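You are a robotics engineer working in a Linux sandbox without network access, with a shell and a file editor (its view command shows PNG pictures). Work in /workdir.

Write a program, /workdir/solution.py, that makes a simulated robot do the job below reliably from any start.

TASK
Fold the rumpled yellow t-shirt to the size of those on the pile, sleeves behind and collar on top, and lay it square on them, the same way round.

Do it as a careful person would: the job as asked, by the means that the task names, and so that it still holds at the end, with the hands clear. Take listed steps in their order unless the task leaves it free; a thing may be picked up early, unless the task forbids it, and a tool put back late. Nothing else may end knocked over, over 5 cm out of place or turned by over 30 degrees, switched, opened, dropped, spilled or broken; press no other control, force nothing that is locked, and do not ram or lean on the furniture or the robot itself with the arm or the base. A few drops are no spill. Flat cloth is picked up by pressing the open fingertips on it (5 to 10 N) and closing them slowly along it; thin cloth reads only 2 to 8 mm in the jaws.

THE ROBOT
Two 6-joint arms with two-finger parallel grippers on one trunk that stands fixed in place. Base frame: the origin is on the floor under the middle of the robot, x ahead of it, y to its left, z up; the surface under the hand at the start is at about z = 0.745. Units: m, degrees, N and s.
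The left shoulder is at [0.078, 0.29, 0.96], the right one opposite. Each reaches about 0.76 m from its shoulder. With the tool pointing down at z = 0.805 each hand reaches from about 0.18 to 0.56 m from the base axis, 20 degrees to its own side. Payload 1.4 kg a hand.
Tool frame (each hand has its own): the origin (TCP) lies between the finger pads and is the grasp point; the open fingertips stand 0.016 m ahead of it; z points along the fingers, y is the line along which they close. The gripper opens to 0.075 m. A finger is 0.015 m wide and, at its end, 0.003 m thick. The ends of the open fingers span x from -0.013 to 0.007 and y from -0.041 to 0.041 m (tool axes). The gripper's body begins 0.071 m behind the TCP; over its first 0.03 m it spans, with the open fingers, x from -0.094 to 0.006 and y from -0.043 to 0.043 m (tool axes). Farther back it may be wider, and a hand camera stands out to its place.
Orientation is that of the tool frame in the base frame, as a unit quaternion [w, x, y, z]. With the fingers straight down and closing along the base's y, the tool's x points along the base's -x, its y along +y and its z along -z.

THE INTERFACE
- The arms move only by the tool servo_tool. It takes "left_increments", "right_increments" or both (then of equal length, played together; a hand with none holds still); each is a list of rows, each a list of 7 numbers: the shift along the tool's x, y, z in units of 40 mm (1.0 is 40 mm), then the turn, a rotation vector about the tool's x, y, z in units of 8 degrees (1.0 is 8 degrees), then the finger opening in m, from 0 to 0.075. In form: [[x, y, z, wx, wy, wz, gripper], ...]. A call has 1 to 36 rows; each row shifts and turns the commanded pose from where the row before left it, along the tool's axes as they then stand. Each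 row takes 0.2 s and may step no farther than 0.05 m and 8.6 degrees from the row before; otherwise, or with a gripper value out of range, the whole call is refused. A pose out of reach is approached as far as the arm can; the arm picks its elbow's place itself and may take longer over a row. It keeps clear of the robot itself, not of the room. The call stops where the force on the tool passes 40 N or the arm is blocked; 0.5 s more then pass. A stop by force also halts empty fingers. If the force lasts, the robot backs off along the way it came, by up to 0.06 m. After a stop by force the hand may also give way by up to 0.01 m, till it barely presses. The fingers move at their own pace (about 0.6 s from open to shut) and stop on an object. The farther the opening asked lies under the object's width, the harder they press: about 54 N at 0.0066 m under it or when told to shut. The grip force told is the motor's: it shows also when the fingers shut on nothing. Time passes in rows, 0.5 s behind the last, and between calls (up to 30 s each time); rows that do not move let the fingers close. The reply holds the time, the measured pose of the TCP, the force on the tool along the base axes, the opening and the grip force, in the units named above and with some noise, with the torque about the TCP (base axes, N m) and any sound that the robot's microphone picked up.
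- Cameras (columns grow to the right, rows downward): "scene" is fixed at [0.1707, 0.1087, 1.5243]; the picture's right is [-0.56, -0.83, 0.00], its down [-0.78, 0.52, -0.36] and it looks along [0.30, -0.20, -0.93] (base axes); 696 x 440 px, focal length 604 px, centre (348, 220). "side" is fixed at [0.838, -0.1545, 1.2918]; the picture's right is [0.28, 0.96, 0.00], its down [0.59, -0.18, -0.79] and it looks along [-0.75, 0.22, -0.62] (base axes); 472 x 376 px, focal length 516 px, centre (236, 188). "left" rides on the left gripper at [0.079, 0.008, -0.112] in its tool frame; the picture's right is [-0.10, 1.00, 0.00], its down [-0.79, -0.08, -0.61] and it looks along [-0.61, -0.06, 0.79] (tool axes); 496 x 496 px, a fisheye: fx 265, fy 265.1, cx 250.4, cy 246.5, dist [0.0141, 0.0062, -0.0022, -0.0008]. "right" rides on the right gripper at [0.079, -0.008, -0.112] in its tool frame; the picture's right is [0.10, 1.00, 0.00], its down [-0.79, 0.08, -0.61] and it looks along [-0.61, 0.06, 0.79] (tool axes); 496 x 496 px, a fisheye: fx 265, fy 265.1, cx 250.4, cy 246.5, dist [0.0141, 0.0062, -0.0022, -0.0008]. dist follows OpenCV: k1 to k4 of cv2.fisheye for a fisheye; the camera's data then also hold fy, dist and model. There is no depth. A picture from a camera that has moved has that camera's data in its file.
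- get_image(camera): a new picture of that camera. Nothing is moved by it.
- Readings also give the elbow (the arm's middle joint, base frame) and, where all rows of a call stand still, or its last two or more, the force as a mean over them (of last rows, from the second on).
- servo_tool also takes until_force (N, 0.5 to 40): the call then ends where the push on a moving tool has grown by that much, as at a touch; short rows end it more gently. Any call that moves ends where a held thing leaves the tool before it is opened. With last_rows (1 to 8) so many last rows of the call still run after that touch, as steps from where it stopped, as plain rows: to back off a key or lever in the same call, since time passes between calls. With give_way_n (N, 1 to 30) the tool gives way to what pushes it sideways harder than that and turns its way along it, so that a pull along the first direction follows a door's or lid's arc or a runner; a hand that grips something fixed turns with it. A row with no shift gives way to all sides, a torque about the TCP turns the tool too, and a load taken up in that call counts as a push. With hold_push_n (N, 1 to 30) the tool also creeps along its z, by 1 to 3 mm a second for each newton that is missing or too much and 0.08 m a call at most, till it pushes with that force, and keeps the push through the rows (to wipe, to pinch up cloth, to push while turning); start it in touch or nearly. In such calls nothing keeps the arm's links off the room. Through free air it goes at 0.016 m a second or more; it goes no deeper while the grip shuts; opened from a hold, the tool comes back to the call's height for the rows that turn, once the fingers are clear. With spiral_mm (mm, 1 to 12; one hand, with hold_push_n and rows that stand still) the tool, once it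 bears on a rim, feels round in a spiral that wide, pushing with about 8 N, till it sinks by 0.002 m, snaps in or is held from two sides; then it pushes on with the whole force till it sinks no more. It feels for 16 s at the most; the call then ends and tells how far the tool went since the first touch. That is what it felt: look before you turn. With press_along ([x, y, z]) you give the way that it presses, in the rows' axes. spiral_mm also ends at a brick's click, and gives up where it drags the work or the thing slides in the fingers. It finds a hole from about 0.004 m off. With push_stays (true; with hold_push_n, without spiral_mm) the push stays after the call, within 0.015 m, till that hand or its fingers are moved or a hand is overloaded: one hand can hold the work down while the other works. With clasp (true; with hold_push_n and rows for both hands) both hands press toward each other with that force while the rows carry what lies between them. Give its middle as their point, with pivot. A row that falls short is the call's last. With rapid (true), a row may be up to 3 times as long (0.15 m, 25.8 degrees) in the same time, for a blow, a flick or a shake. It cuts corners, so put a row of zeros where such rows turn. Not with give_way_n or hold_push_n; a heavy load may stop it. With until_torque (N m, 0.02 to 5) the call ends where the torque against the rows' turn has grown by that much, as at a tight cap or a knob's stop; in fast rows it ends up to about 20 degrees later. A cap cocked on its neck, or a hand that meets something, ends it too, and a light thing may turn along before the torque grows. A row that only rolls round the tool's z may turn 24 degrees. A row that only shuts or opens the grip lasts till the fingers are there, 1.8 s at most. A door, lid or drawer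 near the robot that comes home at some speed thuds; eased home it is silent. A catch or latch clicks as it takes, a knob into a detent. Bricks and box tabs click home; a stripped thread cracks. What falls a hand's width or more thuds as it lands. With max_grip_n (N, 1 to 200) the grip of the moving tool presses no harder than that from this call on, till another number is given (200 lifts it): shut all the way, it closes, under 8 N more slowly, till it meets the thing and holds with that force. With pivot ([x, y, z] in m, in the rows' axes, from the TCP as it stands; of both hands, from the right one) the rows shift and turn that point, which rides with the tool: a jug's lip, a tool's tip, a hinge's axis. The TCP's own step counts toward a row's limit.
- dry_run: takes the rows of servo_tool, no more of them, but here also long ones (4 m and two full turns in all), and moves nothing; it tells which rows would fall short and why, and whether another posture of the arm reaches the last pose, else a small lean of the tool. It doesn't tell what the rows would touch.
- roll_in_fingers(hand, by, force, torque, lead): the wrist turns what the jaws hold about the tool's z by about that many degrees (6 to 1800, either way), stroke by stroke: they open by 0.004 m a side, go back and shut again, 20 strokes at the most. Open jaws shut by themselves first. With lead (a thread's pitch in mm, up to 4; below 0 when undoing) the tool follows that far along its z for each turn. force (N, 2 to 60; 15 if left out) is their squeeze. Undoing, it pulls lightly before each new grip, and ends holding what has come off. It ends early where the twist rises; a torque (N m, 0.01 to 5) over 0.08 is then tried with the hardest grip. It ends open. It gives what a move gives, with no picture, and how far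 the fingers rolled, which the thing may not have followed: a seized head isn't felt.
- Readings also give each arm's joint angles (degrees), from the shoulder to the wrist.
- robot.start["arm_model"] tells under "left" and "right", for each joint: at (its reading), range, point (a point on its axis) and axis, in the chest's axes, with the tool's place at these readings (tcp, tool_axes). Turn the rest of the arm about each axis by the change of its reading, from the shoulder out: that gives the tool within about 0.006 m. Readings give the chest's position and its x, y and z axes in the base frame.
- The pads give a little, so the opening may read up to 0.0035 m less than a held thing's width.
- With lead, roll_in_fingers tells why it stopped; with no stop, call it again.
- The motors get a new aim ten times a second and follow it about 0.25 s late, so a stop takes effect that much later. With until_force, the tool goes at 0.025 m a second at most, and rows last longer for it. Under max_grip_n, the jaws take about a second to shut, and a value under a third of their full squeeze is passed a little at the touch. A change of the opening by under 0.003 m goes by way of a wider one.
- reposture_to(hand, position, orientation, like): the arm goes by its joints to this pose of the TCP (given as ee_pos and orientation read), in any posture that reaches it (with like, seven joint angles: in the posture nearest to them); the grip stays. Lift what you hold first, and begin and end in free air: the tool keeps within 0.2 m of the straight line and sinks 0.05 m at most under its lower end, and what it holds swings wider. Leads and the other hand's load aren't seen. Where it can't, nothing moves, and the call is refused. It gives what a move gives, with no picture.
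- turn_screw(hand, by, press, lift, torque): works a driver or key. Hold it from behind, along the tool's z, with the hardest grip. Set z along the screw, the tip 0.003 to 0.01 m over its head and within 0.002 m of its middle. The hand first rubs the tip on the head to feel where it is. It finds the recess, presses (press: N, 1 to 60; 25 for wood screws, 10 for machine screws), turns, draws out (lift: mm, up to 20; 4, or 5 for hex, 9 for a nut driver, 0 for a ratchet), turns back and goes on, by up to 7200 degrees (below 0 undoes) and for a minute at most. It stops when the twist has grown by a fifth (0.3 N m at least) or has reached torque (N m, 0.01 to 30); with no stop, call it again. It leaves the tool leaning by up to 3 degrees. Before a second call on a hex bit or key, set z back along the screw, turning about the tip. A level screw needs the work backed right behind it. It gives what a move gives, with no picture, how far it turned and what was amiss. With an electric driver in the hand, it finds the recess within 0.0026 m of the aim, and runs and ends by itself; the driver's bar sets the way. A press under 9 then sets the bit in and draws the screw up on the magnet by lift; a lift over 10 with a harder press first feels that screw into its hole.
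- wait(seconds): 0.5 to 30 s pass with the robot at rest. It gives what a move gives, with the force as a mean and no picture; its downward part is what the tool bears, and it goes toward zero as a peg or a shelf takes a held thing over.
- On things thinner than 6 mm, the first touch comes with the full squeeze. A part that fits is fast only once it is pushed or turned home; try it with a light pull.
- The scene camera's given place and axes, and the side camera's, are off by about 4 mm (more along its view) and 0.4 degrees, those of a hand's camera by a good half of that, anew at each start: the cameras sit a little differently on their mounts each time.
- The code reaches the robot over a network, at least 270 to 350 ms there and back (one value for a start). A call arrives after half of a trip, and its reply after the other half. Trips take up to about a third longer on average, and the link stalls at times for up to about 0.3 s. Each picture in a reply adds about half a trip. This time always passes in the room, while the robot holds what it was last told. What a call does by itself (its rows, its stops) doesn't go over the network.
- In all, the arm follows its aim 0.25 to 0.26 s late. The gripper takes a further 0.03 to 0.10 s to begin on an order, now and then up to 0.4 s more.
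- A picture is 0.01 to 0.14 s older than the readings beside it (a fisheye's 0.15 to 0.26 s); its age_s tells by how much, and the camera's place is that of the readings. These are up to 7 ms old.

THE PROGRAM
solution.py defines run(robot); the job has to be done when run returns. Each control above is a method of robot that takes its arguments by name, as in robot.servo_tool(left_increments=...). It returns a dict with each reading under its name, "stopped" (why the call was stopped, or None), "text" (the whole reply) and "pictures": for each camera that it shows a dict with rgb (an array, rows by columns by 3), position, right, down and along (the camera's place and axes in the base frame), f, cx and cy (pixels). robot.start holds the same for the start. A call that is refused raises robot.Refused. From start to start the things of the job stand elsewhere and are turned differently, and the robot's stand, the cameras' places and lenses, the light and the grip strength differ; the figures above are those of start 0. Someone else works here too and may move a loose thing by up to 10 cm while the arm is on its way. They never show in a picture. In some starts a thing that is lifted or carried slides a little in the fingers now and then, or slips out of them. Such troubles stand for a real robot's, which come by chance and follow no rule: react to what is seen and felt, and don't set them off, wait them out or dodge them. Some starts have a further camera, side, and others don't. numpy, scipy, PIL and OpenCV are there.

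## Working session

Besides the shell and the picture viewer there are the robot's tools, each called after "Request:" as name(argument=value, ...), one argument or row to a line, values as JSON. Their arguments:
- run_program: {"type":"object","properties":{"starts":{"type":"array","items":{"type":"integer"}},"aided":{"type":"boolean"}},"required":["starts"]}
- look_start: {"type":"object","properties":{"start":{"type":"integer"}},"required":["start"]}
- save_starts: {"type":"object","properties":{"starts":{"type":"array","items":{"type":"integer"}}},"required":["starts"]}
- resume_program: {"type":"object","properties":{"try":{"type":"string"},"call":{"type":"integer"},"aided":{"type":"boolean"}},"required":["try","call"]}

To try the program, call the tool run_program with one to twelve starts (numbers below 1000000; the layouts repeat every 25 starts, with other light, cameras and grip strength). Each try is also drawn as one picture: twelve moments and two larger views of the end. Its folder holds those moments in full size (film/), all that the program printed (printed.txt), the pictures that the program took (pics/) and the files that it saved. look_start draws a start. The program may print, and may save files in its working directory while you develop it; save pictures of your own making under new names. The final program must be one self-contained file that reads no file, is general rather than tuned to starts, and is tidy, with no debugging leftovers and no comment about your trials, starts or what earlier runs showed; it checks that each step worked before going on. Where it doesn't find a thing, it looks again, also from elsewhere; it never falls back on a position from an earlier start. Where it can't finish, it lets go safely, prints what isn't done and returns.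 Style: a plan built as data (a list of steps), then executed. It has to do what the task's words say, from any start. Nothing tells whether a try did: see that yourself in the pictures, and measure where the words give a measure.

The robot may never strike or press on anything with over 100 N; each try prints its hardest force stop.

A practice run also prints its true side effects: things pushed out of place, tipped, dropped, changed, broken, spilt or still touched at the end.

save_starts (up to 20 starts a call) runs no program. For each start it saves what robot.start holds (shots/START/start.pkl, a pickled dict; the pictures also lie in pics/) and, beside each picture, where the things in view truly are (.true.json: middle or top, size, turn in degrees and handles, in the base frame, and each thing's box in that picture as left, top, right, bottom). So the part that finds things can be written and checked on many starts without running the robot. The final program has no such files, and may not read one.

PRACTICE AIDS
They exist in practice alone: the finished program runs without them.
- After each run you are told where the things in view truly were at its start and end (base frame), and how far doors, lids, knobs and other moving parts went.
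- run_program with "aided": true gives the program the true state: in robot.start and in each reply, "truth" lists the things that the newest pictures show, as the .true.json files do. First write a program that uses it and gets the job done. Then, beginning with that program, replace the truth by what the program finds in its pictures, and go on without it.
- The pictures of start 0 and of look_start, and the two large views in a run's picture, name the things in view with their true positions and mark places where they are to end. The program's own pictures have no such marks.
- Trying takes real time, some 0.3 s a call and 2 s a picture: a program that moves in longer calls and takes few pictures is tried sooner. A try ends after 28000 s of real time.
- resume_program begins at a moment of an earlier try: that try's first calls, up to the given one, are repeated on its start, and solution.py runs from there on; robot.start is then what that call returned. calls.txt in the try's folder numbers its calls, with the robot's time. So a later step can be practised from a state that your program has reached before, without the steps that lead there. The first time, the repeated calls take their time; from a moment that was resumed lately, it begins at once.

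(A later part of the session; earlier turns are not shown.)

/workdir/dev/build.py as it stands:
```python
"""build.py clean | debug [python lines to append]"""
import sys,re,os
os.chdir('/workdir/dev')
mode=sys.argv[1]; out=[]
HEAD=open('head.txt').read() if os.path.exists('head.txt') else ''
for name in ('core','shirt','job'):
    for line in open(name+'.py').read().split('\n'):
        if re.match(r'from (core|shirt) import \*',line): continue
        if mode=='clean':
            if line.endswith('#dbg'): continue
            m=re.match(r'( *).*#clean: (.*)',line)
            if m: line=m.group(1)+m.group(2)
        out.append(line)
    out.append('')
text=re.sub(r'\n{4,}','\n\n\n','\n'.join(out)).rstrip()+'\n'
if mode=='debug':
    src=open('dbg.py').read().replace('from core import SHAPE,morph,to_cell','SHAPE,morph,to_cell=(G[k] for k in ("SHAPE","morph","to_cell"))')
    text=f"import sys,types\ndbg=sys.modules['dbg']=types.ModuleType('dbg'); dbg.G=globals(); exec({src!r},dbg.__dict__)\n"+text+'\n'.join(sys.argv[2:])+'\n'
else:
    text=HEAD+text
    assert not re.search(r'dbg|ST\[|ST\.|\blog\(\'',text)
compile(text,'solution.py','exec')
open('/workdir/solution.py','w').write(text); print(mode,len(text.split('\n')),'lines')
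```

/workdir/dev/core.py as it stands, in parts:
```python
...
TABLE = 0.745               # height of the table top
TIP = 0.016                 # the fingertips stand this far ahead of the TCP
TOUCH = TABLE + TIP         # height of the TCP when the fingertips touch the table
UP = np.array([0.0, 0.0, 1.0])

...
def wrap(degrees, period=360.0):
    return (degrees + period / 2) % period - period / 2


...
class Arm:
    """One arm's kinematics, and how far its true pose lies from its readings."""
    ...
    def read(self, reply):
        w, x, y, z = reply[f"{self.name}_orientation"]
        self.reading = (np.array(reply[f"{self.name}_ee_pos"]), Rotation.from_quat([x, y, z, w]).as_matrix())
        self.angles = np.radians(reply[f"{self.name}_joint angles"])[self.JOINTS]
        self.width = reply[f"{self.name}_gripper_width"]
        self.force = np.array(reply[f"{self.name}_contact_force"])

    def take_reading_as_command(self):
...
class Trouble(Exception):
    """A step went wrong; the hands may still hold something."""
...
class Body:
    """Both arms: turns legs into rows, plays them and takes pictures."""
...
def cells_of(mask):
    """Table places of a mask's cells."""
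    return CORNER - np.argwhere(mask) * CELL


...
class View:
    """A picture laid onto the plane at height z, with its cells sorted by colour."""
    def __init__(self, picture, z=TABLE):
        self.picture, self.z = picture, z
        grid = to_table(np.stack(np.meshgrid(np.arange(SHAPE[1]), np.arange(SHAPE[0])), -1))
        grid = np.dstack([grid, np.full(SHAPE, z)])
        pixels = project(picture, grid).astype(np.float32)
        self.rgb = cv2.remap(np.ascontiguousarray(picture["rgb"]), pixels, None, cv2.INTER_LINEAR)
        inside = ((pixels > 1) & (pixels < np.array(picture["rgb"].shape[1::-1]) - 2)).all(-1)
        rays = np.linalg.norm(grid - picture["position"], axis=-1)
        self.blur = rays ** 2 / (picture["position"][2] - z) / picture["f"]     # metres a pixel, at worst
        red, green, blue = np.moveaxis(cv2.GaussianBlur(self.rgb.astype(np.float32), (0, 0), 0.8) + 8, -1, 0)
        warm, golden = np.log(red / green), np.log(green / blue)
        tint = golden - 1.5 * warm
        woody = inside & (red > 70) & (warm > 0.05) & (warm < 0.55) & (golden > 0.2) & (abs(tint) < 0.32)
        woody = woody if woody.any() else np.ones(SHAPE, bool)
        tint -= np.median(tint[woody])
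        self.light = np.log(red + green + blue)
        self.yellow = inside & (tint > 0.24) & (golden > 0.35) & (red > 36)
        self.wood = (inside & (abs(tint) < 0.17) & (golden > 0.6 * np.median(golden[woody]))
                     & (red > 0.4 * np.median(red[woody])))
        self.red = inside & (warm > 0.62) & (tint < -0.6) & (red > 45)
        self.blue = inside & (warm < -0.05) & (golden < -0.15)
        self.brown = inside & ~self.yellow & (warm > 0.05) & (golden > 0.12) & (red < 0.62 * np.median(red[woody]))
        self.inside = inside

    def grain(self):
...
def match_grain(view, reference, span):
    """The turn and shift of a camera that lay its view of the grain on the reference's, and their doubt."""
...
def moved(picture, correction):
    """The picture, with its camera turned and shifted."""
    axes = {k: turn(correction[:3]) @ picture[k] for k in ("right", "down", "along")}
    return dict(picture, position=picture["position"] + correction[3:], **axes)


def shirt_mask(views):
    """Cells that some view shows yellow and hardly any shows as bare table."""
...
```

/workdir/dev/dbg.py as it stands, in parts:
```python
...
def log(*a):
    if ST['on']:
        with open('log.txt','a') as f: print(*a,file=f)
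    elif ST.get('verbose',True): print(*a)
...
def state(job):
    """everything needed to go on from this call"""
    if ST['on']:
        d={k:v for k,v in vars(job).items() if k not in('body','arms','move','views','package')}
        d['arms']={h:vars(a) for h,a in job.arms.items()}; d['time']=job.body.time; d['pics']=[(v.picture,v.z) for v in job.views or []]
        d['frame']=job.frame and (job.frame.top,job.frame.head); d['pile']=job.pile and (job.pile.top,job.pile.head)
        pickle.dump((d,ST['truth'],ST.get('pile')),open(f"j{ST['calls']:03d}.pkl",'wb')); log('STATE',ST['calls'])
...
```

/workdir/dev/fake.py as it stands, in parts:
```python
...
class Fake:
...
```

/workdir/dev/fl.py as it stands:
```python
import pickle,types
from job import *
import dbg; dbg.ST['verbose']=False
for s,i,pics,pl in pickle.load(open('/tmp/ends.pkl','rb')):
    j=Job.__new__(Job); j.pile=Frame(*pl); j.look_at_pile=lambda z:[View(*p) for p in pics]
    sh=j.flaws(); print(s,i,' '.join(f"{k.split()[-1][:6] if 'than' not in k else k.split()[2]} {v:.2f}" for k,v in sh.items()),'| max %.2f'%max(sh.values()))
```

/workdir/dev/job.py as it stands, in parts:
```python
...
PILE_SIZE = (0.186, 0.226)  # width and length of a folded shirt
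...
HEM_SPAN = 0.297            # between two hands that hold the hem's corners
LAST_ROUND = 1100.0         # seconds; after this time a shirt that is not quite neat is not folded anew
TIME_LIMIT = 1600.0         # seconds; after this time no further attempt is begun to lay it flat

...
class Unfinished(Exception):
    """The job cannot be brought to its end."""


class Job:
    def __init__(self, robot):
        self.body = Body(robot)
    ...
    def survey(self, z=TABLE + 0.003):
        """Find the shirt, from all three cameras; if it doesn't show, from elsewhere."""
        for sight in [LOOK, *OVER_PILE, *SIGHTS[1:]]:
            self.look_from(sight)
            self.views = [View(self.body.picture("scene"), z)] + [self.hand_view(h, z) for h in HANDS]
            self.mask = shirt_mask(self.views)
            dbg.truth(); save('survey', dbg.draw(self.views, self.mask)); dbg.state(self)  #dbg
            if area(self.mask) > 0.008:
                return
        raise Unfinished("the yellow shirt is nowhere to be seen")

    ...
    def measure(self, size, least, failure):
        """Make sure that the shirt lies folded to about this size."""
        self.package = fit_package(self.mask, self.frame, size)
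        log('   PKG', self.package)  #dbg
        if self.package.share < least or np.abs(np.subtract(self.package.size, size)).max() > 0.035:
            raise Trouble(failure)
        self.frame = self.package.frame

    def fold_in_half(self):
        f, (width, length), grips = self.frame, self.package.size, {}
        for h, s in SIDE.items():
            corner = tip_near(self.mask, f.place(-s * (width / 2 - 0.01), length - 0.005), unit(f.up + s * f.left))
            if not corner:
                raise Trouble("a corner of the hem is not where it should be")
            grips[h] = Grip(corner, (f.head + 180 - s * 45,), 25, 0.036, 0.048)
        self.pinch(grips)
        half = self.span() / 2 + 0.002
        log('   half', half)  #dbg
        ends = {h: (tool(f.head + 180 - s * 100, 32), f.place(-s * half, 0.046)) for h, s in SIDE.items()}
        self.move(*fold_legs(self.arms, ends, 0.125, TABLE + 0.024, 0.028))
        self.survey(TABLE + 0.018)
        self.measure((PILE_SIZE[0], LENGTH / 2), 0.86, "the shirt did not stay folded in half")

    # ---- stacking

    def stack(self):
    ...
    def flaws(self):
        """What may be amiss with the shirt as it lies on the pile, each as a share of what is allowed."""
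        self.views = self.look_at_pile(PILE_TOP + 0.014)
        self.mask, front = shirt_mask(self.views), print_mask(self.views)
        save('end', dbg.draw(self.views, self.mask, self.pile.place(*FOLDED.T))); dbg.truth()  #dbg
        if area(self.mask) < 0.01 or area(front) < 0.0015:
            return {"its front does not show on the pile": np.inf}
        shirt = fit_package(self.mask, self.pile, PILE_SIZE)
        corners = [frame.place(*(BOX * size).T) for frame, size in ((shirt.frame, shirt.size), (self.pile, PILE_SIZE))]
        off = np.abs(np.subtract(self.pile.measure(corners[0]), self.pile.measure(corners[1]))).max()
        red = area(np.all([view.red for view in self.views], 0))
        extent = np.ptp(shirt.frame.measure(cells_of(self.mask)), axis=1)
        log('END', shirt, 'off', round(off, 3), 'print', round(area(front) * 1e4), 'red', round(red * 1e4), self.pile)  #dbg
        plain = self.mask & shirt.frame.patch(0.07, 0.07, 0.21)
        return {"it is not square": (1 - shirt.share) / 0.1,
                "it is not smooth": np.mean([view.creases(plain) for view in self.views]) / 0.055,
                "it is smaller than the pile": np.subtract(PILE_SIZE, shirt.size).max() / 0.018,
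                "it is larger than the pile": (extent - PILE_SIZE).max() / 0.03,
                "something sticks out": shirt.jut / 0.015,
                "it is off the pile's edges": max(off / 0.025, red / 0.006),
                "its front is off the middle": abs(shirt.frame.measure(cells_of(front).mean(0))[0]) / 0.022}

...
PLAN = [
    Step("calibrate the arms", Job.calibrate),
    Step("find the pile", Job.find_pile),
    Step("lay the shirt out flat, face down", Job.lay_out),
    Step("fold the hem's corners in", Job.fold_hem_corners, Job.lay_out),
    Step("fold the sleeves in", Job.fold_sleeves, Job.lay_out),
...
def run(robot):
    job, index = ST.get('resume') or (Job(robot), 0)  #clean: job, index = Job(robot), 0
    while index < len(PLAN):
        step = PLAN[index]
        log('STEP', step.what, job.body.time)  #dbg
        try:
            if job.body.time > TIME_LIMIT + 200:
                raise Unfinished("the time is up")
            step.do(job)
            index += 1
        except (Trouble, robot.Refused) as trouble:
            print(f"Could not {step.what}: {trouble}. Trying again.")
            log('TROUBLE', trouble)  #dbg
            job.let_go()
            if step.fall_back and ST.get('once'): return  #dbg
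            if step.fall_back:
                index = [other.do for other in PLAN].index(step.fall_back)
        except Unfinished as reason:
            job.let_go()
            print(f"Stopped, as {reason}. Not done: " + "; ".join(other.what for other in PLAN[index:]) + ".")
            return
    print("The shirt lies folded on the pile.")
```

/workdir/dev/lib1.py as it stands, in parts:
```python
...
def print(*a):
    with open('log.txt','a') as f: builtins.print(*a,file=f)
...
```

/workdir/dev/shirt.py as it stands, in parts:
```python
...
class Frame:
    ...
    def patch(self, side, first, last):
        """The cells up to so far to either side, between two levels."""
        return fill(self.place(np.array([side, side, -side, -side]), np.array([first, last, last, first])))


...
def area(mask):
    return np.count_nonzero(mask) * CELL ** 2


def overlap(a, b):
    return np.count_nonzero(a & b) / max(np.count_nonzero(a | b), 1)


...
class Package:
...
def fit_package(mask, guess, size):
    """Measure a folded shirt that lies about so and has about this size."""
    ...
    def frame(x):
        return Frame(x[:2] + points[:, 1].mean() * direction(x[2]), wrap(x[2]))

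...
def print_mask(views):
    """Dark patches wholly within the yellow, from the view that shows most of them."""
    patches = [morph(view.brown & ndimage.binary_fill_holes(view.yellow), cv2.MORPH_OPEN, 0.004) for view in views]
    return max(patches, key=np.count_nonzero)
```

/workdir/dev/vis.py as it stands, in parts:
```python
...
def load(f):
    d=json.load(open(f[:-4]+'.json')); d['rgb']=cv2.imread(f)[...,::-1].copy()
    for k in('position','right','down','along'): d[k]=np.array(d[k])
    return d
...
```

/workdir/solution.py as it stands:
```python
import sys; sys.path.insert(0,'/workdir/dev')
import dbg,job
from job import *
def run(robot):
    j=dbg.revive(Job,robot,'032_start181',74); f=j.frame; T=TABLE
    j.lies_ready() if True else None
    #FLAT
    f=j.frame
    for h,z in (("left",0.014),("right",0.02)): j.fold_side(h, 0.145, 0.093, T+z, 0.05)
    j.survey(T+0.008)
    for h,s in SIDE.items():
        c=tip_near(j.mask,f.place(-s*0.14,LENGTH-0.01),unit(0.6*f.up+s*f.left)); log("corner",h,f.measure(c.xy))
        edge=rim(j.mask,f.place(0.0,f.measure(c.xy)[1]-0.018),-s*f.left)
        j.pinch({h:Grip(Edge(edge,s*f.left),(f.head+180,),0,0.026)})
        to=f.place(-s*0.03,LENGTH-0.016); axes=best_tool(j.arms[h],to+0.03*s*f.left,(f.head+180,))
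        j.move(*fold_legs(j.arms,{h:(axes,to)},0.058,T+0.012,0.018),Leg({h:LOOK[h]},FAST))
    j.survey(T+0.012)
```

```bash
cd /workdir/dev; python3 - <<'E'
j=open('job.py').read(); c=open('core.py').read()
def sub(t,a,b):
    assert t.count(a)==1,(t.count(a),a); return t.replace(a,b)
j=sub(j,'''        self.mask, front = shirt_mask(self.views), print_mask(self.views)
''','''        self.mask = shirt_mask(self.views)
        fronts = [front for front in (print_mask([view]) for view in self.views) if area(front) > 0.0015]
''')
j=sub(j,"if area(self.mask) < 0.01 or area(front) < 0.0015:","if area(self.mask) < 0.01 or not fronts:")
j=sub(j,"        shirt = fit_package(self.mask, self.pile, PILE_SIZE)\n","        shirt = self.package = fit_package(self.mask, self.pile, PILE_SIZE)\n")
j=sub(j,"'print', round(area(front) * 1e4), ","")
j=sub(j,'''        plain = self.mask & shirt.frame.patch(0.07, 0.07, 0.21)
''','''        plain = self.mask & shirt.frame.patch(0.07, 0.07, 0.21)
        front = np.mean([cells_of(front).mean(0) for front in fronts], 0)
''')
j=sub(j,"abs(shirt.frame.measure(cells_of(front).mean(0))[0]) / 0.022}","abs(shirt.frame.measure(front)[0]) / 0.025}")
j=sub(j,'''"the shirt did not stay folded in half")
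''','''"the shirt did not stay folded in half")
        if self.body.time < LAST_ROUND and (self.package.size[0] > PILE_SIZE[0] + 0.018 or self.package.jut > 0.013):
            raise Trouble("the fold came out too wide or lopsided")
''')
j=sub(j,"LAST_ROUND = 1100.0 ","LAST_ROUND = 1400.0 ")
j=sub(j,"TIME_LIMIT = 1600.0         # seconds; after this time no further attempt is begun to lay it flat","TIME_LIMIT = 1900.0         # seconds; after this time no further unfolding move is begun")
j=sub(j,'''    print("The shirt lies folded on the pile.")''','''    width, length = job.package.size
    print(f"The shirt lies folded on the pile, {width:.3f} m wide and {length:.3f} m long.")''')
c=sub(c,"TOUCH = TABLE + TIP         # height of the TCP when the fingertips touch the table\n","") if (j+open('shirt.py').read()+c).count('TOUCH')==1 else c
open('job.py','w').write(j); open('core.py','w').write(c)
open('head.txt','w').write('''"""Fold the rumpled yellow t-shirt and lay it on the pile.

Every picture is laid onto the table's plane, where the shirt and the pile are found by their colours; the grain of
the wood ties the hand cameras, and with them the arms, to the scene camera. The shirt is lifted, shaken and laid
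down by the ends that show, till it lies flat and face down. Then its sides and sleeves are folded in, its hem is
folded up to the collar, and it is turned over onto the pile. Each step of PLAN is checked, and a shirt that has not
come out neat is spread and folded anew.
"""
''')
E
python3 fl.py | awk '{print $1,$2,$(NF-3),$NF}' | tr '\n' ';'; python3 ft.py | grep -c ok; python3 build.py clean; cd ..; python3 -m pyflakes solution.py 2>&1 | head; awk 'length>130' solution.py | wc -l; grep -n "#" solution.py | cut -c1-170
python3 - <<'E'
import ast,re
src=open('/workdir/solution.py').read(); t=ast.parse(src)
names=[n.name for n in ast.walk(t) if isinstance(n,(ast.FunctionDef,ast.ClassDef))]+[x.id for n in t.body if isinstance(n,ast.Assign) for x in n.targets if isinstance(x,ast.Name)]
print('unused',[n for n in names if len(re.findall(r'\b'+n+r'\b',src))<2])
for a in set(re.findall(r'self\.(\w+)',src)):
    if len(re.findall(r'\.'+a+r'\b',src))<2: print('attr once',a)
E
```

```text
150 0 0.18 1.18;151 0 0.33 0.69;152 0 0.34 1.19;153 0 0.19 1.59;154 0 0.63 0.64;155 0 0.53 1.36;156 0 0.01 0.87;157 0 0.28 0.60;158 0 0.07 0.84;159 0 0.26 1.05;160 0 0.35 1.18;175 0 0.32 1.19;175 1 0.28 1.17;176 0 0.68 0.68;176 1 0.61 0.61;177 0 0.71 0.71;177 1 0.65 0.67;178 0 0.08 0.95;178 1 0.01 0.91;179 0 0.30 1.33;179 1 0.12 1.23;180 0 0.07 1.35;180 1 0.12 1.37;181 0 0.02 0.96;181 1 0.07 0.99;183 0 0.58 0.63;183 1 0.52 0.65;184 0 0.19 1.26;184 1 0.21 1.25;185 0 0.54 0.81;185 1 0.46 0.96;186 0 0.74 0.74;186 1 0.72 0.72;12
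clean 1462 lines
python3.13: No module named pyflakes
2
19:TABLE = 0.745               # height of the table top
20:TIP = 0.016                 # the fingertips stand this far ahead of the TCP
24:# ---------------------------------------------------------------- geometry
71:# ---------------------------------------------------------------- arms
78:    # Spread of the unknown errors: joints, base tilt and shift, camera mount turn and shift.
212:    step: float = 0.04      # metres a row at most
213:    rows: int = 1           # rows at least
327:# ---------------------------------------------------------------- the table seen from above
329:CELL = 0.002                        # metres a cell of the map
330:CORNER = np.array([0.86, 0.62])     # x and y of the map's first cell; rows run to -x, columns to -y
400:        self.blur = rays ** 2 / (picture["position"][2] - z) / picture["f"]     # metres a pixel, at worst
485:# Half the flat shirt's outline: (to the side of its middle, down from the top of the collar).
574:    size: tuple         # width and length
575:    share: float        # of the area that it has in common with a neat outline of that size
576:    jut: float          # how far anything sticks out of that size
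614:    # The neckline is a faint sign, so in a near tie the collar is taken to lie away from the robot.
637:    way: float          # heading of the line's normal, in the shirt's own measures
638:    offset: float       # from the shirt's centre to the line
773:# ---------------------------------------------------------------- movements
776:FAST = 0.10                 # metres a row in free air
778:PILE_SIZE = (0.186, 0.226)  # width and length of a folded shirt
781:HEM_SPAN = 0.297            # between two hands that hold the hem's corners
782:LAST_ROUND = 1400.0         # seconds; after this time a shirt that is not quite neat is not folded anew
783:TIME_LIMIT = 1900.0         # seconds; after this time no further unfolding move is begun
802:    heads: tuple            # the tool leans toward one of these headings, rather the first, and closes across it
803:    lean: float = 0.0       # degrees at least
804:    depth: float = 0.028    # how far into the cloth the pinch reaches
806:    scoop: float = 0.0      # degrees by which the outer finger is tipped down
825:    heads: tuple            # of the left and the right tool at the end
915:        # A pressing arm gives way outward from its shoulder, so the push is aimed back by as much.
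944:# ---------------------------------------------------------------- the job
955:        self.moves = [None]     # the unfolding moves made so far
956:        self.put_down = {}      # where each hand let go at the end of the last one
957:        self.missed = []        # where pinches have failed since then
959:    # ---- looking
1017:    # ---- holding
1027:        # A dry run goes by the fingers as they stand.
1089:    # ---- unfolding
1146:        # Laid down by the right hand, the hem comes to lie where both hands can take it.
1195:        # If one hand gets nowhere, the shirt may be caught on it: the other one takes a turn.
1289:    # ---- folding; the shirt's collar is toward the robot, so each hand works at the side opposite in sign
1356:    # ---- stacking
unused []
attr once bulges
attr once flaws
attr once next_moves
attr once inside
attr once blind_moves
attr once take_off
attr once unfolding_moves
attr once offset
attr once course
attr once known_moves
attr once lay
attr once parts
attr once stretch
attr once hem_moves
attr once lies_ready
attr once _postures
attr once free_ends
attr once force
```

```bash
cd /workdir/dev; python3 - <<'E'
j=open('job.py').read(); c=open('core.py').read()
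def sub(t,a,b):
    assert t.count(a)==1,(t.count(a),a); return t.replace(a,b)
c=sub(c,'''        self.force = np.array(reply[f"{self.name}_contact_force"])\n''','''        self.force = np.array(reply[f"{self.name}_contact_force"])  #dbg\n''')
c=sub(c,"        self.inside = inside\n","        self.inside = inside  #dbg\n")
c=sub(c,"        self.picture, self.z = picture, z\n","        self.picture, self.z = picture, z  #clean: self.picture = picture\n")
j=sub(j,"        except (Trouble, robot.Refused) as trouble:\n","        except (Trouble, robot.Refused, *UNREADABLE) as trouble:\n")
j=sub(j,'''    """The job cannot be brought to its end."""
''','''    """The job cannot be brought to its end."""


UNREADABLE = (ValueError, IndexError, cv2.error)    # raised by a fit to a picture that shows too little
''')
open('job.py','w').write(j); open('core.py','w').write(c)
E
python3 build.py clean; cd ..; grep -n "\.z\b\|\.force\|\.inside" solution.py; awk 'length>130{print NR": "$0}' solution.py
cat > dev/cl.py <<'E'
"""static and kinematic check of the clean build"""
import dis,builtins,types,pickle,importlib.util,sys
spec=importlib.util.spec_from_file_location('sol','/workdir/solution.py'); S=importlib.util.module_from_spec(spec); sys.modules['sol']=S; spec.loader.exec_module(S)
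def walk(c):
    for i in dis.get_instructions(c):
        if i.opname=='LOAD_GLOBAL' and not hasattr(S,i.argval) and not hasattr(builtins,i.argval): print('UNDEFINED',c.co_name,i.argval)
    for k in c.co_consts:
        if isinstance(k,types.CodeType): walk(k)
walk(compile(open('/workdir/solution.py').read(),'s','exec'))
from fake import Fake
import re,glob,numpy as np
d='/workdir/runs/032_start176'; L=open(d+'/log.txt').read()
pics=[pickle.load(open(f,'rb')) for f in sorted(glob.glob(d+'/p*.pkl'))]
f=Fake(1); it=iter(pics)
def picture(self,camera):
    for p in it:
        if p['camera']==camera: return p['picture']
    raise SystemExit('out of pictures')
S.Body.picture=picture; S.Job.holds=lambda self,h:self.arms[h].grip<0.001
S.Arm.learn=lambda *a:True
for st in S.PLAN:
    pass
orig=S.Job.lay
S.run(f); print(f.state['time_s'])
E
cd dev; timeout 300 python3 cl.py 2>&1 | tail -20
```

```text
clean 1463 lines
911:        touch = at(grip.edge.xy, grip.z) + (grip.depth - 0.275 * grip.opening - 0.225 * span) * way + slant - TIP * r[:, 2]
892:         head = np.clip(wrap(frame.head - s * 85 - bearing), *np.interp(reach, [0.42, 0.62], [100, 20]) * np.array([-1, 1])) + bearing
1265:         chest, skirt = (overlap(self.mask & part, wanted & part) for part in (f.patch(0.14, -0.08, 0.23), f.patch(0.3, 0.23, 0.5)))
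The shirt lies folded on the pile, 0.180 m wide and 0.229 m long.
209.1
```

```bash
cd /workdir/dev; python3 - <<'E'
j=open('job.py').read()
def sub(t,a,b):
    assert t.count(a)==1,(t.count(a),a); return t.replace(a,b)
j=sub(j,'''        head = np.clip(wrap(frame.head - s * 85 - bearing), *np.interp(reach, [0.42, 0.62], [100, 20]) * np.array([-1, 1])) + bearing
''','''        swing = np.interp(reach, [0.42, 0.62], [100, 20])
        head = bearing + np.clip(wrap(frame.head - s * 85 - bearing), -swing, swing)
''')
j=sub(j,'''        chest, skirt = (overlap(self.mask & part, wanted & part) for part in (f.patch(0.14, -0.08, 0.23), f.patch(0.3, 0.23, 0.5)))
''','''        parts = f.patch(0.14, -0.08, 0.23), f.patch(0.3, 0.23, 0.5)
        chest, skirt = (overlap(self.mask & part, wanted & part) for part in parts)
''')
open('job.py','w').write(j)
E
python3 build.py clean; timeout 300 python3 cl.py 2>&1 | tail -3; python3 ft.py | grep -c ok; cp job.py job_v7.py; cp core.py core_v7.py; cp ../solution.py final_v7.py; head -20 ../solution.py; tail -48 ../solution.py
```

```text
clean 1465 lines
The shirt lies folded on the pile, 0.180 m wide and 0.229 m long.
209.1
12
"""Fold the rumpled yellow t-shirt and lay it on the pile.

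Every picture is laid onto the table's plane, where the shirt and the pile are found by their colours; the grain of
the wood ties the hand cameras, and with them the arms, to the scene camera. The shirt is lifted, shaken and laid
down by the ends that show, till it lies flat and face down. Then its sides and sleeves are folded in, its hem is
folded up to the collar, and it is turned over onto the pile. Each step of PLAN is checked, and a shirt that has not
come out neat is spread and folded anew.
"""
from dataclasses import dataclass, replace
from itertools import combinations

import cv2
import numpy as np
from scipy import ndimage
from scipy.optimize import least_squares, minimize
from scipy.spatial.transform import Rotation

HANDS = ("left", "right")
TABLE = 0.745               # height of the table top
TIP = 0.016                 # the fingertips stand this far ahead of the TCP
            if area(self.mask & fill(self.pile.place(*FOLDED.T))) > 0.01:
                self.take_off()
            raise Trouble(flaws)
        self.move(Leg(PARK, FAST))


@dataclass
class Step:
    """One step of the plan, and the step to go back to if it goes wrong."""
    what: str
    do: object
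    fall_back: object = None


PLAN = [
    Step("calibrate the arms", Job.calibrate),
    Step("find the pile", Job.find_pile),
    Step("lay the shirt out flat, face down", Job.lay_out),
    Step("fold the hem's corners in", Job.fold_hem_corners, Job.lay_out),
    Step("fold the sleeves in", Job.fold_sleeves, Job.lay_out),
    Step("tuck in what stands out", Job.tuck_in, Job.lay_out),
    Step("fold the hem up to the collar", Job.fold_in_half, Job.lay_out),
    Step("look at the pile again", Job.find_pile),
    Step("turn the shirt over onto the pile", Job.stack, Job.lay_out),
    Step("check the result", Job.check, Job.lay_out),
]


def run(robot):
    job, index = Job(robot), 0
    while index < len(PLAN):
        step = PLAN[index]
        try:
            if job.body.time > TIME_LIMIT + 200:
                raise Unfinished("the time is up")
            step.do(job)
            index += 1
        except (Trouble, robot.Refused, *UNREADABLE) as trouble:
            print(f"Could not {step.what}: {trouble}. Trying again.")
            job.let_go()
            if step.fall_back:
                index = [other.do for other in PLAN].index(step.fall_back)
        except Unfinished as reason:
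            job.let_go()
            print(f"Stopped, as {reason}. Not done: " + "; ".join(other.what for other in PLAN[index:]) + ".")
            return
    width, length = job.package.size
    print(f"The shirt lies folded on the pile, {width:.3f} m wide and {length:.3f} m long.")
```

Request:
run_program(
  starts=[12,13,14,15,16,17,18,19,20,21],
  aided=false,
)

```text
start 12: the program ran to its end; ended at 1930 s after 789 calls; force stops 0; side effects: none; picture: runs/035_start12/film.png
truly, at the start (base frame, m): small yellow t-shirt middle [0.385, 0.145, 0.779], its own corners (two of the hem, then the upper outer ends) [[0.317, 0.145, 0.747], [0.374, 0.146, 0.746], [0.415, 0.051, 0.746], [0.327, 0.227, 0.751]], the middle of its top edge [0.477, 0.139, 0.746], 21% lying open; folded red t-shirt middle [0.336, -0.289, 0.776], turned -110.0 degrees; folded blue t-shirt middle [0.334, -0.283, 0.755], turned -112.0 degrees
truly, at the end (base frame, m): small yellow t-shirt middle [0.443, 0.151, 0.75], its own corners (two of the hem, then the upper outer ends) [[0.542, 0.271, 0.759], [0.26, 0.325, 0.747], [0.286, -0.004, 0.778], [0.698, 0.127, 0.747]], the middle of its top edge [0.501, -0.035, 0.747], 85% lying open; folded red t-shirt middle [0.336, -0.289, 0.776], turned -110.0 degrees; folded blue t-shirt middle [0.334, -0.283, 0.755], turned -112.0 degrees
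Could not check the result: it is smaller than the pile, it is off the pile's edges. Trying again.
Could not fold the hem up to the collar: the fold came out too wide or lopsided. Trying again.
Could not fold the hem up to the collar: the fold came out too wide or lopsided. Trying again.
Could not fold the hem up to the collar: the fold came out too wide or lopsided. Trying again.
Could not turn the shirt over onto the pile: stopped in row 17 (left hand): the arm was blocked; the commanded pose is now the measured one. Trying again.
Could not fold the sleeves in: the fingers did not get hold of the cloth. Trying again.
Stopped, as the shirt did not come to lie flat in time. Not done: lay the shirt out flat, face down; fold the hem's corners in; fold the sleeves in; tuck in what stands out; fold the hem up to the collar; look at the pile again; turn the shirt over onto the pile; check the result.

start 13: the program ran to its end; ended at 1128 s after 434 calls; force stops 0; side effects: none; picture: runs/035_start13/film.png
truly, at the start (base frame, m): small yellow t-shirt middle [0.375, 0.135, 0.779], its own corners (two of the hem, then the upper outer ends) [[0.443, 0.134, 0.747], [0.387, 0.134, 0.746], [0.345, 0.229, 0.746], [0.433, 0.053, 0.751]], the middle of its top edge [0.283, 0.14, 0.746], 21% lying open; folded red t-shirt middle [0.347, -0.289, 0.776], turned -82.0 degrees; folded blue t-shirt middle [0.347, -0.281, 0.755], turned -85.0 degrees
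truly, at the end (base frame, m): small yellow t-shirt middle [0.332, -0.287, 0.805], its own corners (two of the hem, then the upper outer ends) [[0.375, -0.245, 0.791], [0.407, -0.339, 0.794], [0.361, -0.319, 0.804], [0.395, -0.29, 0.809]], the middle of its top edge [0.462, -0.277, 0.787], 27% lying open; folded red t-shirt middle [0.347, -0.289, 0.776], turned -82.0 degrees; folded blue t-shirt middle [0.347, -0.281, 0.755], turned -85.0 degrees
Could not lay the shirt out flat, face down: stopped in row 21 (left hand): the arm was blocked (arm near the other arm); the commanded pose is now the measured one. Trying again.
While letting go: a pose was out of reach
The left hand's pose was not set anew: it found no way there; nothing moved
Could not fold the hem up to the collar: the fold came out too wide or lopsided. Trying again.
The shirt lies folded on the pile, 0.173 m wide and 0.230 m long.

start 14: the program ran to its end; ended at 802 s after 323 calls; force stops 0; side effects: none; picture: runs/035_start14/film.png
truly, at the start (base frame, m): small yellow t-shirt middle [0.386, 0.14, 0.779], its own corners (two of the hem, then the upper outer ends) [[0.377, 0.102, 0.747], [0.364, 0.159, 0.747], [0.374, 0.239, 0.746], [0.441, 0.103, 0.746]], the middle of its top edge [0.38, 0.171, 0.803], 19% lying open; folded red t-shirt middle [0.327, -0.286, 0.776], turned -98.0 degrees; folded blue t-shirt middle [0.325, -0.289, 0.755], turned -100.0 degrees
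truly, at the end (base frame, m): small yellow t-shirt middle [0.311, -0.276, 0.802], its own corners (two of the hem, then the upper outer ends) [[0.387, -0.25, 0.794], [0.373, -0.342, 0.794], [0.336, -0.277, 0.803], [0.39, -0.218, 0.799]], the middle of its top edge [0.431, -0.317, 0.788], 29% lying open; folded red t-shirt middle [0.327, -0.286, 0.776], turned -98.0 degrees; folded blue t-shirt middle [0.325, -0.289, 0.755], turned -100.0 degrees
Could not check the result: it is not smooth, it is larger than the pile. Trying again.
The shirt lies folded on the pile, 0.188 m wide and 0.236 m long.

start 15: the program ran to its end; ended at 938 s after 396 calls; force stops 0; side effects: none; picture: runs/035_start15/film.png
truly, at the start (base frame, m): small yellow t-shirt middle [0.374, 0.14, 0.779], its own corners (two of the hem, then the upper outer ends) [[0.383, 0.177, 0.747], [0.396, 0.12, 0.747], [0.386, 0.041, 0.746], [0.319, 0.177, 0.746]], the middle of its top edge [0.38, 0.109, 0.803], 19% lying open; folded red t-shirt middle [0.341, -0.275, 0.776], turned -92.0 degrees; folded blue t-shirt middle [0.339, -0.275, 0.755], turned -95.0 degrees
truly, at the end (base frame, m): small yellow t-shirt middle [0.314, -0.269, 0.802], its own corners (two of the hem, then the upper outer ends) [[0.39, -0.217, 0.791], [0.4, -0.288, 0.797], [0.309, -0.279, 0.812], [0.375, -0.216, 0.802]], the middle of its top edge [0.425, -0.295, 0.788], 29% lying open; folded red t-shirt middle [0.341, -0.275, 0.776], turned -92.0 degrees; folded blue t-shirt middle [0.339, -0.275, 0.755], turned -95.0 degrees
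Could not check the result: it is smaller than the pile. Trying again.
The shirt lies folded on the pile, 0.193 m wide and 0.219 m long.

start 16: the program ran to its end; ended at 1456 s after 597 calls; force stops 0; side effects: none; picture: runs/035_start16/film.png
truly, at the start (base frame, m): small yellow t-shirt middle [0.374, 0.14, 0.779], its own corners (two of the hem, then the upper outer ends) [[0.383, 0.177, 0.747], [0.396, 0.12, 0.747], [0.386, 0.041, 0.746], [0.319, 0.177, 0.746]], the middle of its top edge [0.38, 0.109, 0.803], 19% lying open; folded red t-shirt middle [0.401, -0.287, 0.776], turned -95.0 degrees; folded blue t-shirt middle [0.399, -0.288, 0.755], turned -98.0 degrees
truly, at the end (base frame, m): small yellow t-shirt middle [0.369, -0.276, 0.802], its own corners (two of the hem, then the upper outer ends) [[0.448, -0.253, 0.796], [0.449, -0.337, 0.796], [0.388, -0.307, 0.791], [0.383, -0.255, 0.8]], the middle of its top edge [0.489, -0.296, 0.788], 26% lying open; folded red t-shirt middle [0.401, -0.287, 0.776], turned -95.0 degrees; folded blue t-shirt middle [0.399, -0.288, 0.755], turned -98.0 degrees
Could not fold the hem up to the collar: the fold came out too wide or lopsided. Trying again.
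A pinch was cut short: stopped in row 12 (left hand): the held thing left the tool; the commanded pose is now the measured one
A pinch was cut short: stopped in row 10 (left hand): the held thing left the tool; the commanded pose is now the measured one
Could not fold the hem up to the collar: the fold came out too wide or lopsided. Trying again.
Could not check the result: something sticks out, it is off the pile's edges. Trying again.
Could not fold the hem up to the collar: the fold came out too wide or lopsided. Trying again.
The shirt lies folded on the pile, 0.181 m wide and 0.220 m long.

start 17: the program ran to its end; ended at 902 s after 382 calls; force stops 0; side effects: none; picture: runs/035_start17/film.png
truly, at the start (base frame, m): small yellow t-shirt middle [0.386, 0.139, 0.779], its own corners (two of the hem, then the upper outer ends) [[0.377, 0.102, 0.747], [0.364, 0.159, 0.747], [0.374, 0.238, 0.746], [0.441, 0.103, 0.746]], the middle of its top edge [0.38, 0.17, 0.803], 19% lying open; folded red t-shirt middle [0.361, -0.286, 0.776], turned -88.0 degrees; folded blue t-shirt middle [0.36, -0.282, 0.755], turned -91.0 degrees
truly, at the end (base frame, m): small yellow t-shirt middle [0.336, -0.276, 0.804], its own corners (two of the hem, then the upper outer ends) [[0.398, -0.239, 0.794], [0.42, -0.357, 0.792], [0.346, -0.283, 0.797], [0.353, -0.299, 0.815]], the middle of its top edge [0.456, -0.273, 0.788], 27% lying open; folded red t-shirt middle [0.361, -0.286, 0.776], turned -88.0 degrees; folded blue t-shirt middle [0.36, -0.282, 0.755], turned -91.0 degrees
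Could not lay the shirt out flat, face down: stopped in row 16 (left hand): the held thing left the tool; the commanded pose is now the measured one. Trying again.
Could not fold the hem up to the collar: the fold came out too wide or lopsided. Trying again.
Could not fold the hem up to the collar: the fold came out too wide or lopsided. Trying again.
A pinch was cut short: stopped in row 12 (right hand): the held thing left the tool; the commanded pose is now the measured one
The shirt lies folded on the pile, 0.181 m wide and 0.222 m long.

start 18: the program ran to its end; ended at 1690 s after 717 calls; force stops 0; side effects: none; picture: runs/035_start18/film.png
truly, at the start (base frame, m): small yellow t-shirt middle [0.374, 0.14, 0.779], its own corners (two of the hem, then the upper outer ends) [[0.383, 0.177, 0.747], [0.396, 0.12, 0.747], [0.386, 0.041, 0.746], [0.319, 0.177, 0.746]], the middle of its top edge [0.38, 0.109, 0.803], 19% lying open; folded red t-shirt middle [0.319, -0.281, 0.776], turned -79.0 degrees; folded blue t-shirt middle [0.319, -0.271, 0.755], turned -81.0 degrees
truly, at the end (base frame, m): small yellow t-shirt middle [0.287, -0.281, 0.802], its own corners (two of the hem, then the upper outer ends) [[0.332, -0.242, 0.803], [0.382, -0.293, 0.795], [0.294, -0.274, 0.791], [0.309, -0.263, 0.792]], the middle of its top edge [0.411, -0.252, 0.788], 28% lying open; folded red t-shirt middle [0.319, -0.281, 0.776], turned -79.0 degrees; folded blue t-shirt middle [0.319, -0.271, 0.755], turned -81.0 degrees
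Could not fold the hem up to the collar: the shirt did not stay folded in half. Trying again.
Could not lay the shirt out flat, face down: a pose was out of reach. Trying again.
Could not fold the hem up to the collar: the fold came out too wide or lopsided. Trying again.
Could not check the result: it is not square, it is not smooth, something sticks out, its front is off the middle. Trying again.
Could not check the result: it is not square, it is not smooth, it is smaller than the pile, something sticks out, it is off the pile's edges. Trying again.
Could not fold the hem's corners in: stopped in row 4 (left hand): the held thing left the tool; the commanded pose is now the measured one. Trying again.
The shirt lies folded on the pile, 0.182 m wide and 0.231 m long.

start 19: the program ran to its end; ended at 580 s after 238 calls; force stops 0; side effects: none; picture: runs/035_start19/film.png
truly, at the start (base frame, m): small yellow t-shirt middle [0.374, 0.14, 0.779], its own corners (two of the hem, then the upper outer ends) [[0.383, 0.177, 0.747], [0.396, 0.12, 0.747], [0.386, 0.041, 0.746], [0.319, 0.177, 0.746]], the middle of its top edge [0.38, 0.109, 0.803], 19% lying open; folded red t-shirt middle [0.378, -0.28, 0.776], turned -78.0 degrees; folded blue t-shirt middle [0.377, -0.271, 0.755], turned -81.0 degrees
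truly, at the end (base frame, m): small yellow t-shirt middle [0.346, -0.284, 0.803], its own corners (two of the hem, then the upper outer ends) [[0.395, -0.235, 0.806], [0.426, -0.28, 0.797], [0.349, -0.281, 0.791], [0.393, -0.253, 0.809]], the middle of its top edge [0.465, -0.271, 0.788], 27% lying open; folded red t-shirt middle [0.378, -0.28, 0.776], turned -78.0 degrees; folded blue t-shirt middle [0.377, -0.271, 0.755], turned -81.0 degrees
The shirt lies folded on the pile, 0.173 m wide and 0.221 m long.

start 20: the program ran to its end; ended at 1905 s after 768 calls; force stops 0; side effects: none; picture: runs/035_start20/film.png
truly, at the start (base frame, m): small yellow t-shirt middle [0.375, 0.135, 0.779], its own corners (two of the hem, then the upper outer ends) [[0.443, 0.134, 0.747], [0.387, 0.134, 0.746], [0.345, 0.229, 0.746], [0.433, 0.053, 0.751]], the middle of its top edge [0.283, 0.14, 0.746], 21% lying open; folded red t-shirt middle [0.402, -0.278, 0.776], turned -81.0 degrees; folded blue t-shirt middle [0.402, -0.269, 0.755], turned -83.0 degrees
truly, at the end (base frame, m): small yellow t-shirt middle [0.397, 0.133, 0.751], its own corners (two of the hem, then the upper outer ends) [[0.59, 0.313, 0.747], [0.611, 0.002, 0.747], [0.289, -0.039, 0.75], [0.286, 0.36, 0.753]], the middle of its top edge [0.364, 0.11, 0.747], 76% lying open; folded red t-shirt middle [0.402, -0.278, 0.776], turned -81.0 degrees; folded blue t-shirt middle [0.402, -0.269, 0.755], turned -83.0 degrees
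A pinch was cut short: stopped in row 16 (right hand): the held thing left the tool; the commanded pose is now the measured one
A pinch was cut short: a pose was out of reach
A pinch was cut short: the left hand is not where it was sent
Could not lay the shirt out flat, face down: stopped in row 6 (left hand): the arm was blocked (arm near the other arm); the commanded pose is now the measured one. Trying again.
While letting go: stopped in row 7 (left hand): the arm was blocked; the commanded pose is now the measured one
Could not lay the shirt out flat, face down: a pose was out of reach. Trying again.
Could not fold the hem up to the collar: the fold came out too wide or lopsided. Trying again.
Could not lay the shirt out flat, face down: the fingers did not get hold of the cloth. Trying again.
Could not lay the shirt out flat, face down: the fingers did not get hold of the cloth. Trying again.
A pinch was cut short: stopped in row 14 (right hand): the held thing left the tool; the commanded pose is now the measured one
Could not lay the shirt out flat, face down: the cloth slipped out of the fingers. Trying again.
Stopped, as the shirt did not come to lie flat in time. Not done: lay the shirt out flat, face down; fold the hem's corners in; fold the sleeves in; tuck in what stands out; fold the hem up to the collar; look at the pile again; turn the shirt over onto the pile; check the result.

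start 21: the program ran to its end; ended at 1451 s after 582 calls; force stops 0; side effects: none; picture: runs/035_start21/film.png
truly, at the start (base frame, m): small yellow t-shirt middle [0.385, 0.145, 0.779], its own corners (two of the hem, then the upper outer ends) [[0.317, 0.145, 0.747], [0.374, 0.146, 0.746], [0.415, 0.051, 0.746], [0.327, 0.227, 0.751]], the middle of its top edge [0.477, 0.139, 0.746], 21% lying open; folded red t-shirt middle [0.313, -0.277, 0.776], turned -89.0 degrees; folded blue t-shirt middle [0.311, -0.274, 0.755], turned -91.0 degrees
truly, at the end (base frame, m): small yellow t-shirt middle [0.28, -0.268, 0.801], its own corners (two of the hem, then the upper outer ends) [[0.338, -0.174, 0.792], [0.345, -0.318, 0.798], [0.326, -0.233, 0.79], [0.302, -0.304, 0.811]], the middle of its top edge [0.408, -0.249, 0.789], 30% lying open; folded red t-shirt middle [0.313, -0.277, 0.776], turned -89.0 degrees; folded blue t-shirt middle [0.311, -0.274, 0.755], turned -91.0 degrees
The left hand's pose was not set anew: it found no way there; nothing moved
The right hand's pose was not set anew: it found no way there; nothing moved
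Could not check the result: it is not square, it is not smooth, it is smaller than the pile, something sticks out. Trying again.
Could not check the result: it is not square, it is not smooth, it is smaller than the pile, it is larger than the pile, something sticks out, it is off the pile's edges. Trying again.
The left hand's pose was not set anew: it found no way there; nothing moved
Could not check the result: a pose was out of reach. Trying again.
A pinch was cut short: stopped in row 18 (left hand): the held thing left the tool; the commanded pose is now the measured one
Could not lay the shirt out flat, face down: a pose was out of reach. Trying again.
While letting go: a pose was out of reach
The left hand's pose was not set anew: it found no way there; nothing moved
The right hand's pose was not set anew: it found no way there; nothing moved
Stopped, as the shirt is not neat (it is not smooth). Not done: check the result.
```

```bash
cd /workdir/runs; ls 035_start12 035_start12/film | head -40; ls 035_start12/pics | tail -5; head -30 035_start19/calls.txt | cut -c1-200; cat 035_start19/pics/$(ls 035_start19/pics | grep json | tail -1)
```

```text
035_start12:
calls.txt
film
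film.png
pics
printed.txt
solution.py

035_start12/film:
00_0s.png
01_187s.png
02_571s.png
03_816s.png
04_1112s.png
05_1289s.png
06_1365s.png
07_1487s.png
08_1658s.png
09_1780s.png
10_1857s.png
11_1930s.png
815_scene.png
816_left.json
816_left.png
817_right.json
817_right.png
1 1.5 s servo_tool
2 1.8 s get_image
3 5.1 s servo_tool
4 5.3 s get_image
5 6.7 s get_image
6 9.9 s servo_tool
7 10.2 s get_image
8 11.2 s get_image
9 14.4 s servo_tool
10 14.7 s get_image
11 15.7 s get_image
12 18.7 s servo_tool
13 19.0 s get_image
14 19.8 s get_image
15 23.6 s servo_tool
16 23.9 s get_image
17 27.9 s servo_tool
18 28.2 s get_image
19 30.9 s servo_tool
20 31.2 s get_image
21 31.7 s get_image
22 32.5 s get_image
23 34.7 s servo_tool
24 35.1 s dry_run
25 44.7 s servo_tool
26 52.2 s servo_tool
27 54.3 s servo_tool
28 57.1 s servo_tool
29 57.4 s get_image
30 57.8 s get_image
{"position": [0.3426, -0.3368, 1.2066], "right": [-0.9149, -0.0413, -0.4014], "down": [-0.2581, 0.8247, 0.5033], "along": [0.3103, 0.564, -0.7652], "f": 265.0, "cx": 250.4, "cy": 246.5, "fy": 265.1, "dist": [0.0141, 0.0062, -0.0022, -0.0008], "model": "fisheye", "age_s": 0.216}
```

View /workdir/runs/035_start21/film.png

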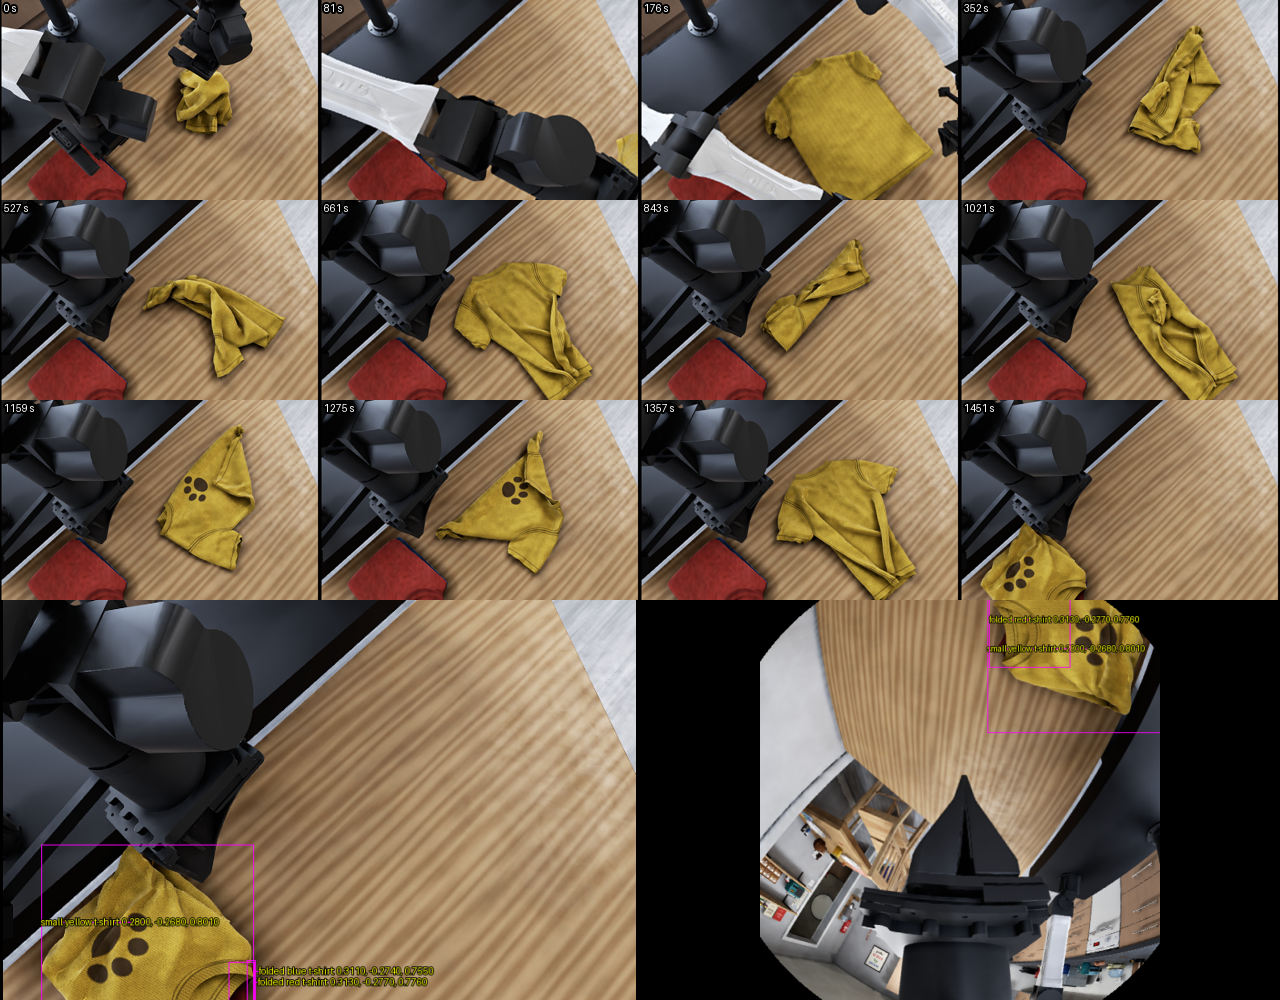

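```bash
cd /workdir/dev; cat > post.py <<'E'
import sys,glob,json,re,pickle
from job import *
import dbg; dbg.ST['verbose']=False
from multiprocessing import Pool
def load(f):
    p=json.load(open(f)); p={k:(np.array(v) if k in('position','right','down','along') else v) for k,v in p.items()}
    p['rgb']=cv2.imread(f[:-5]+'.png')[...,::-1].copy(); return p
def seq(d):
    return sorted(glob.glob(d+'/pics/*.json'),key=lambda f:int(re.search(r'/(\d+)_[a-z]+\.json',f)[1]) if 'true' not in f else -1)
def one(a):
    run,s=a
    d=f'/workdir/runs/{run}_start{s}'; fs=[f for f in seq(d) if 'true' not in f]
    scenes=[f for f in fs if 'scene' in f and not f.endswith('/000_scene.json')]
    grain=View(load(scenes[0])).grain(); out=[]
    for i in range(1,len(fs)-1):
        if 'right' in fs[i] and 'right' in fs[i+1]:
            a,b=load(fs[i]),load(fs[i+1])
            if abs(a['position'][1]+0.2)<0.06 and abs(b['position'][1]+0.35)<0.06 or abs(b['position'][1]+0.2)<0.06 and abs(a['position'][1]+0.35)<0.06:
                if out and out[-1][0]==fs[i-1]: continue
                ps=[]
                for p in (a,b):
                    f=match_grain(View(p),grain,8.4); ps.append(moved(p,f[0]) if f else None)
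                out.append((fs[i],ps))
    return s,out
if __name__=='__main__':
    R=dict(Pool(2).map(one,[(sys.argv[1],int(s)) for s in sys.argv[2:]])); pickle.dump(R,open(f'/tmp/post{sys.argv[1]}.pkl','wb'))
    for s,o in R.items(): print(s,[(f[-14:-11],[p is not None for p in ps].count(True)) for f,ps in o])
E
ls ../runs/035_start19/pics | head -12;  ls ../runs/035_start19/pics | tail -8; time timeout 500 python3 post.py 035 12 13 14 15 16 17 18 19 20 21
```

```text
000_left.json
000_left.png
000_right.json
000_right.png
000_scene.json
000_scene.png
000_side.json
000_side.png
002_scene.json
002_scene.png
004_left.json
004_left.png
255_right.json
255_right.png
257_right.json
257_right.png
267_right.json
267_right.png
269_right.json
269_right.png
12 [('020', 2), ('173', 2), ('185', 2), ('679', 2)]
13 [('019', 2), ('455', 2), ('466', 2)]
14 [('019', 2), ('210', 2), ('222', 2), ('341', 2), ('352', 2)]
15 [('019', 2), ('178', 2), ('190', 2), ('413', 2), ('424', 2)]
16 [('020', 2), ('419', 2), ('430', 2), ('620', 2), ('631', 2)]
17 [('020', 2), ('405', 2), ('416', 2)]
18 [('019', 2), ('423', 2), ('438', 2), ('557', 2), ('572', 2), ('728', 2), ('743', 2)]
19 [('019', 2), ('255', 2), ('267', 2)]
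20 [('019', 2)]
21 [('019', 2), ('134', 2), ('151', 2), ('318', 2), ('334', 2), ('443', 2), ('458', 2), ('600', 2), ('615', 2)]
real	2m0.551s
user	3m51.738s
sys	0m6.370s
```

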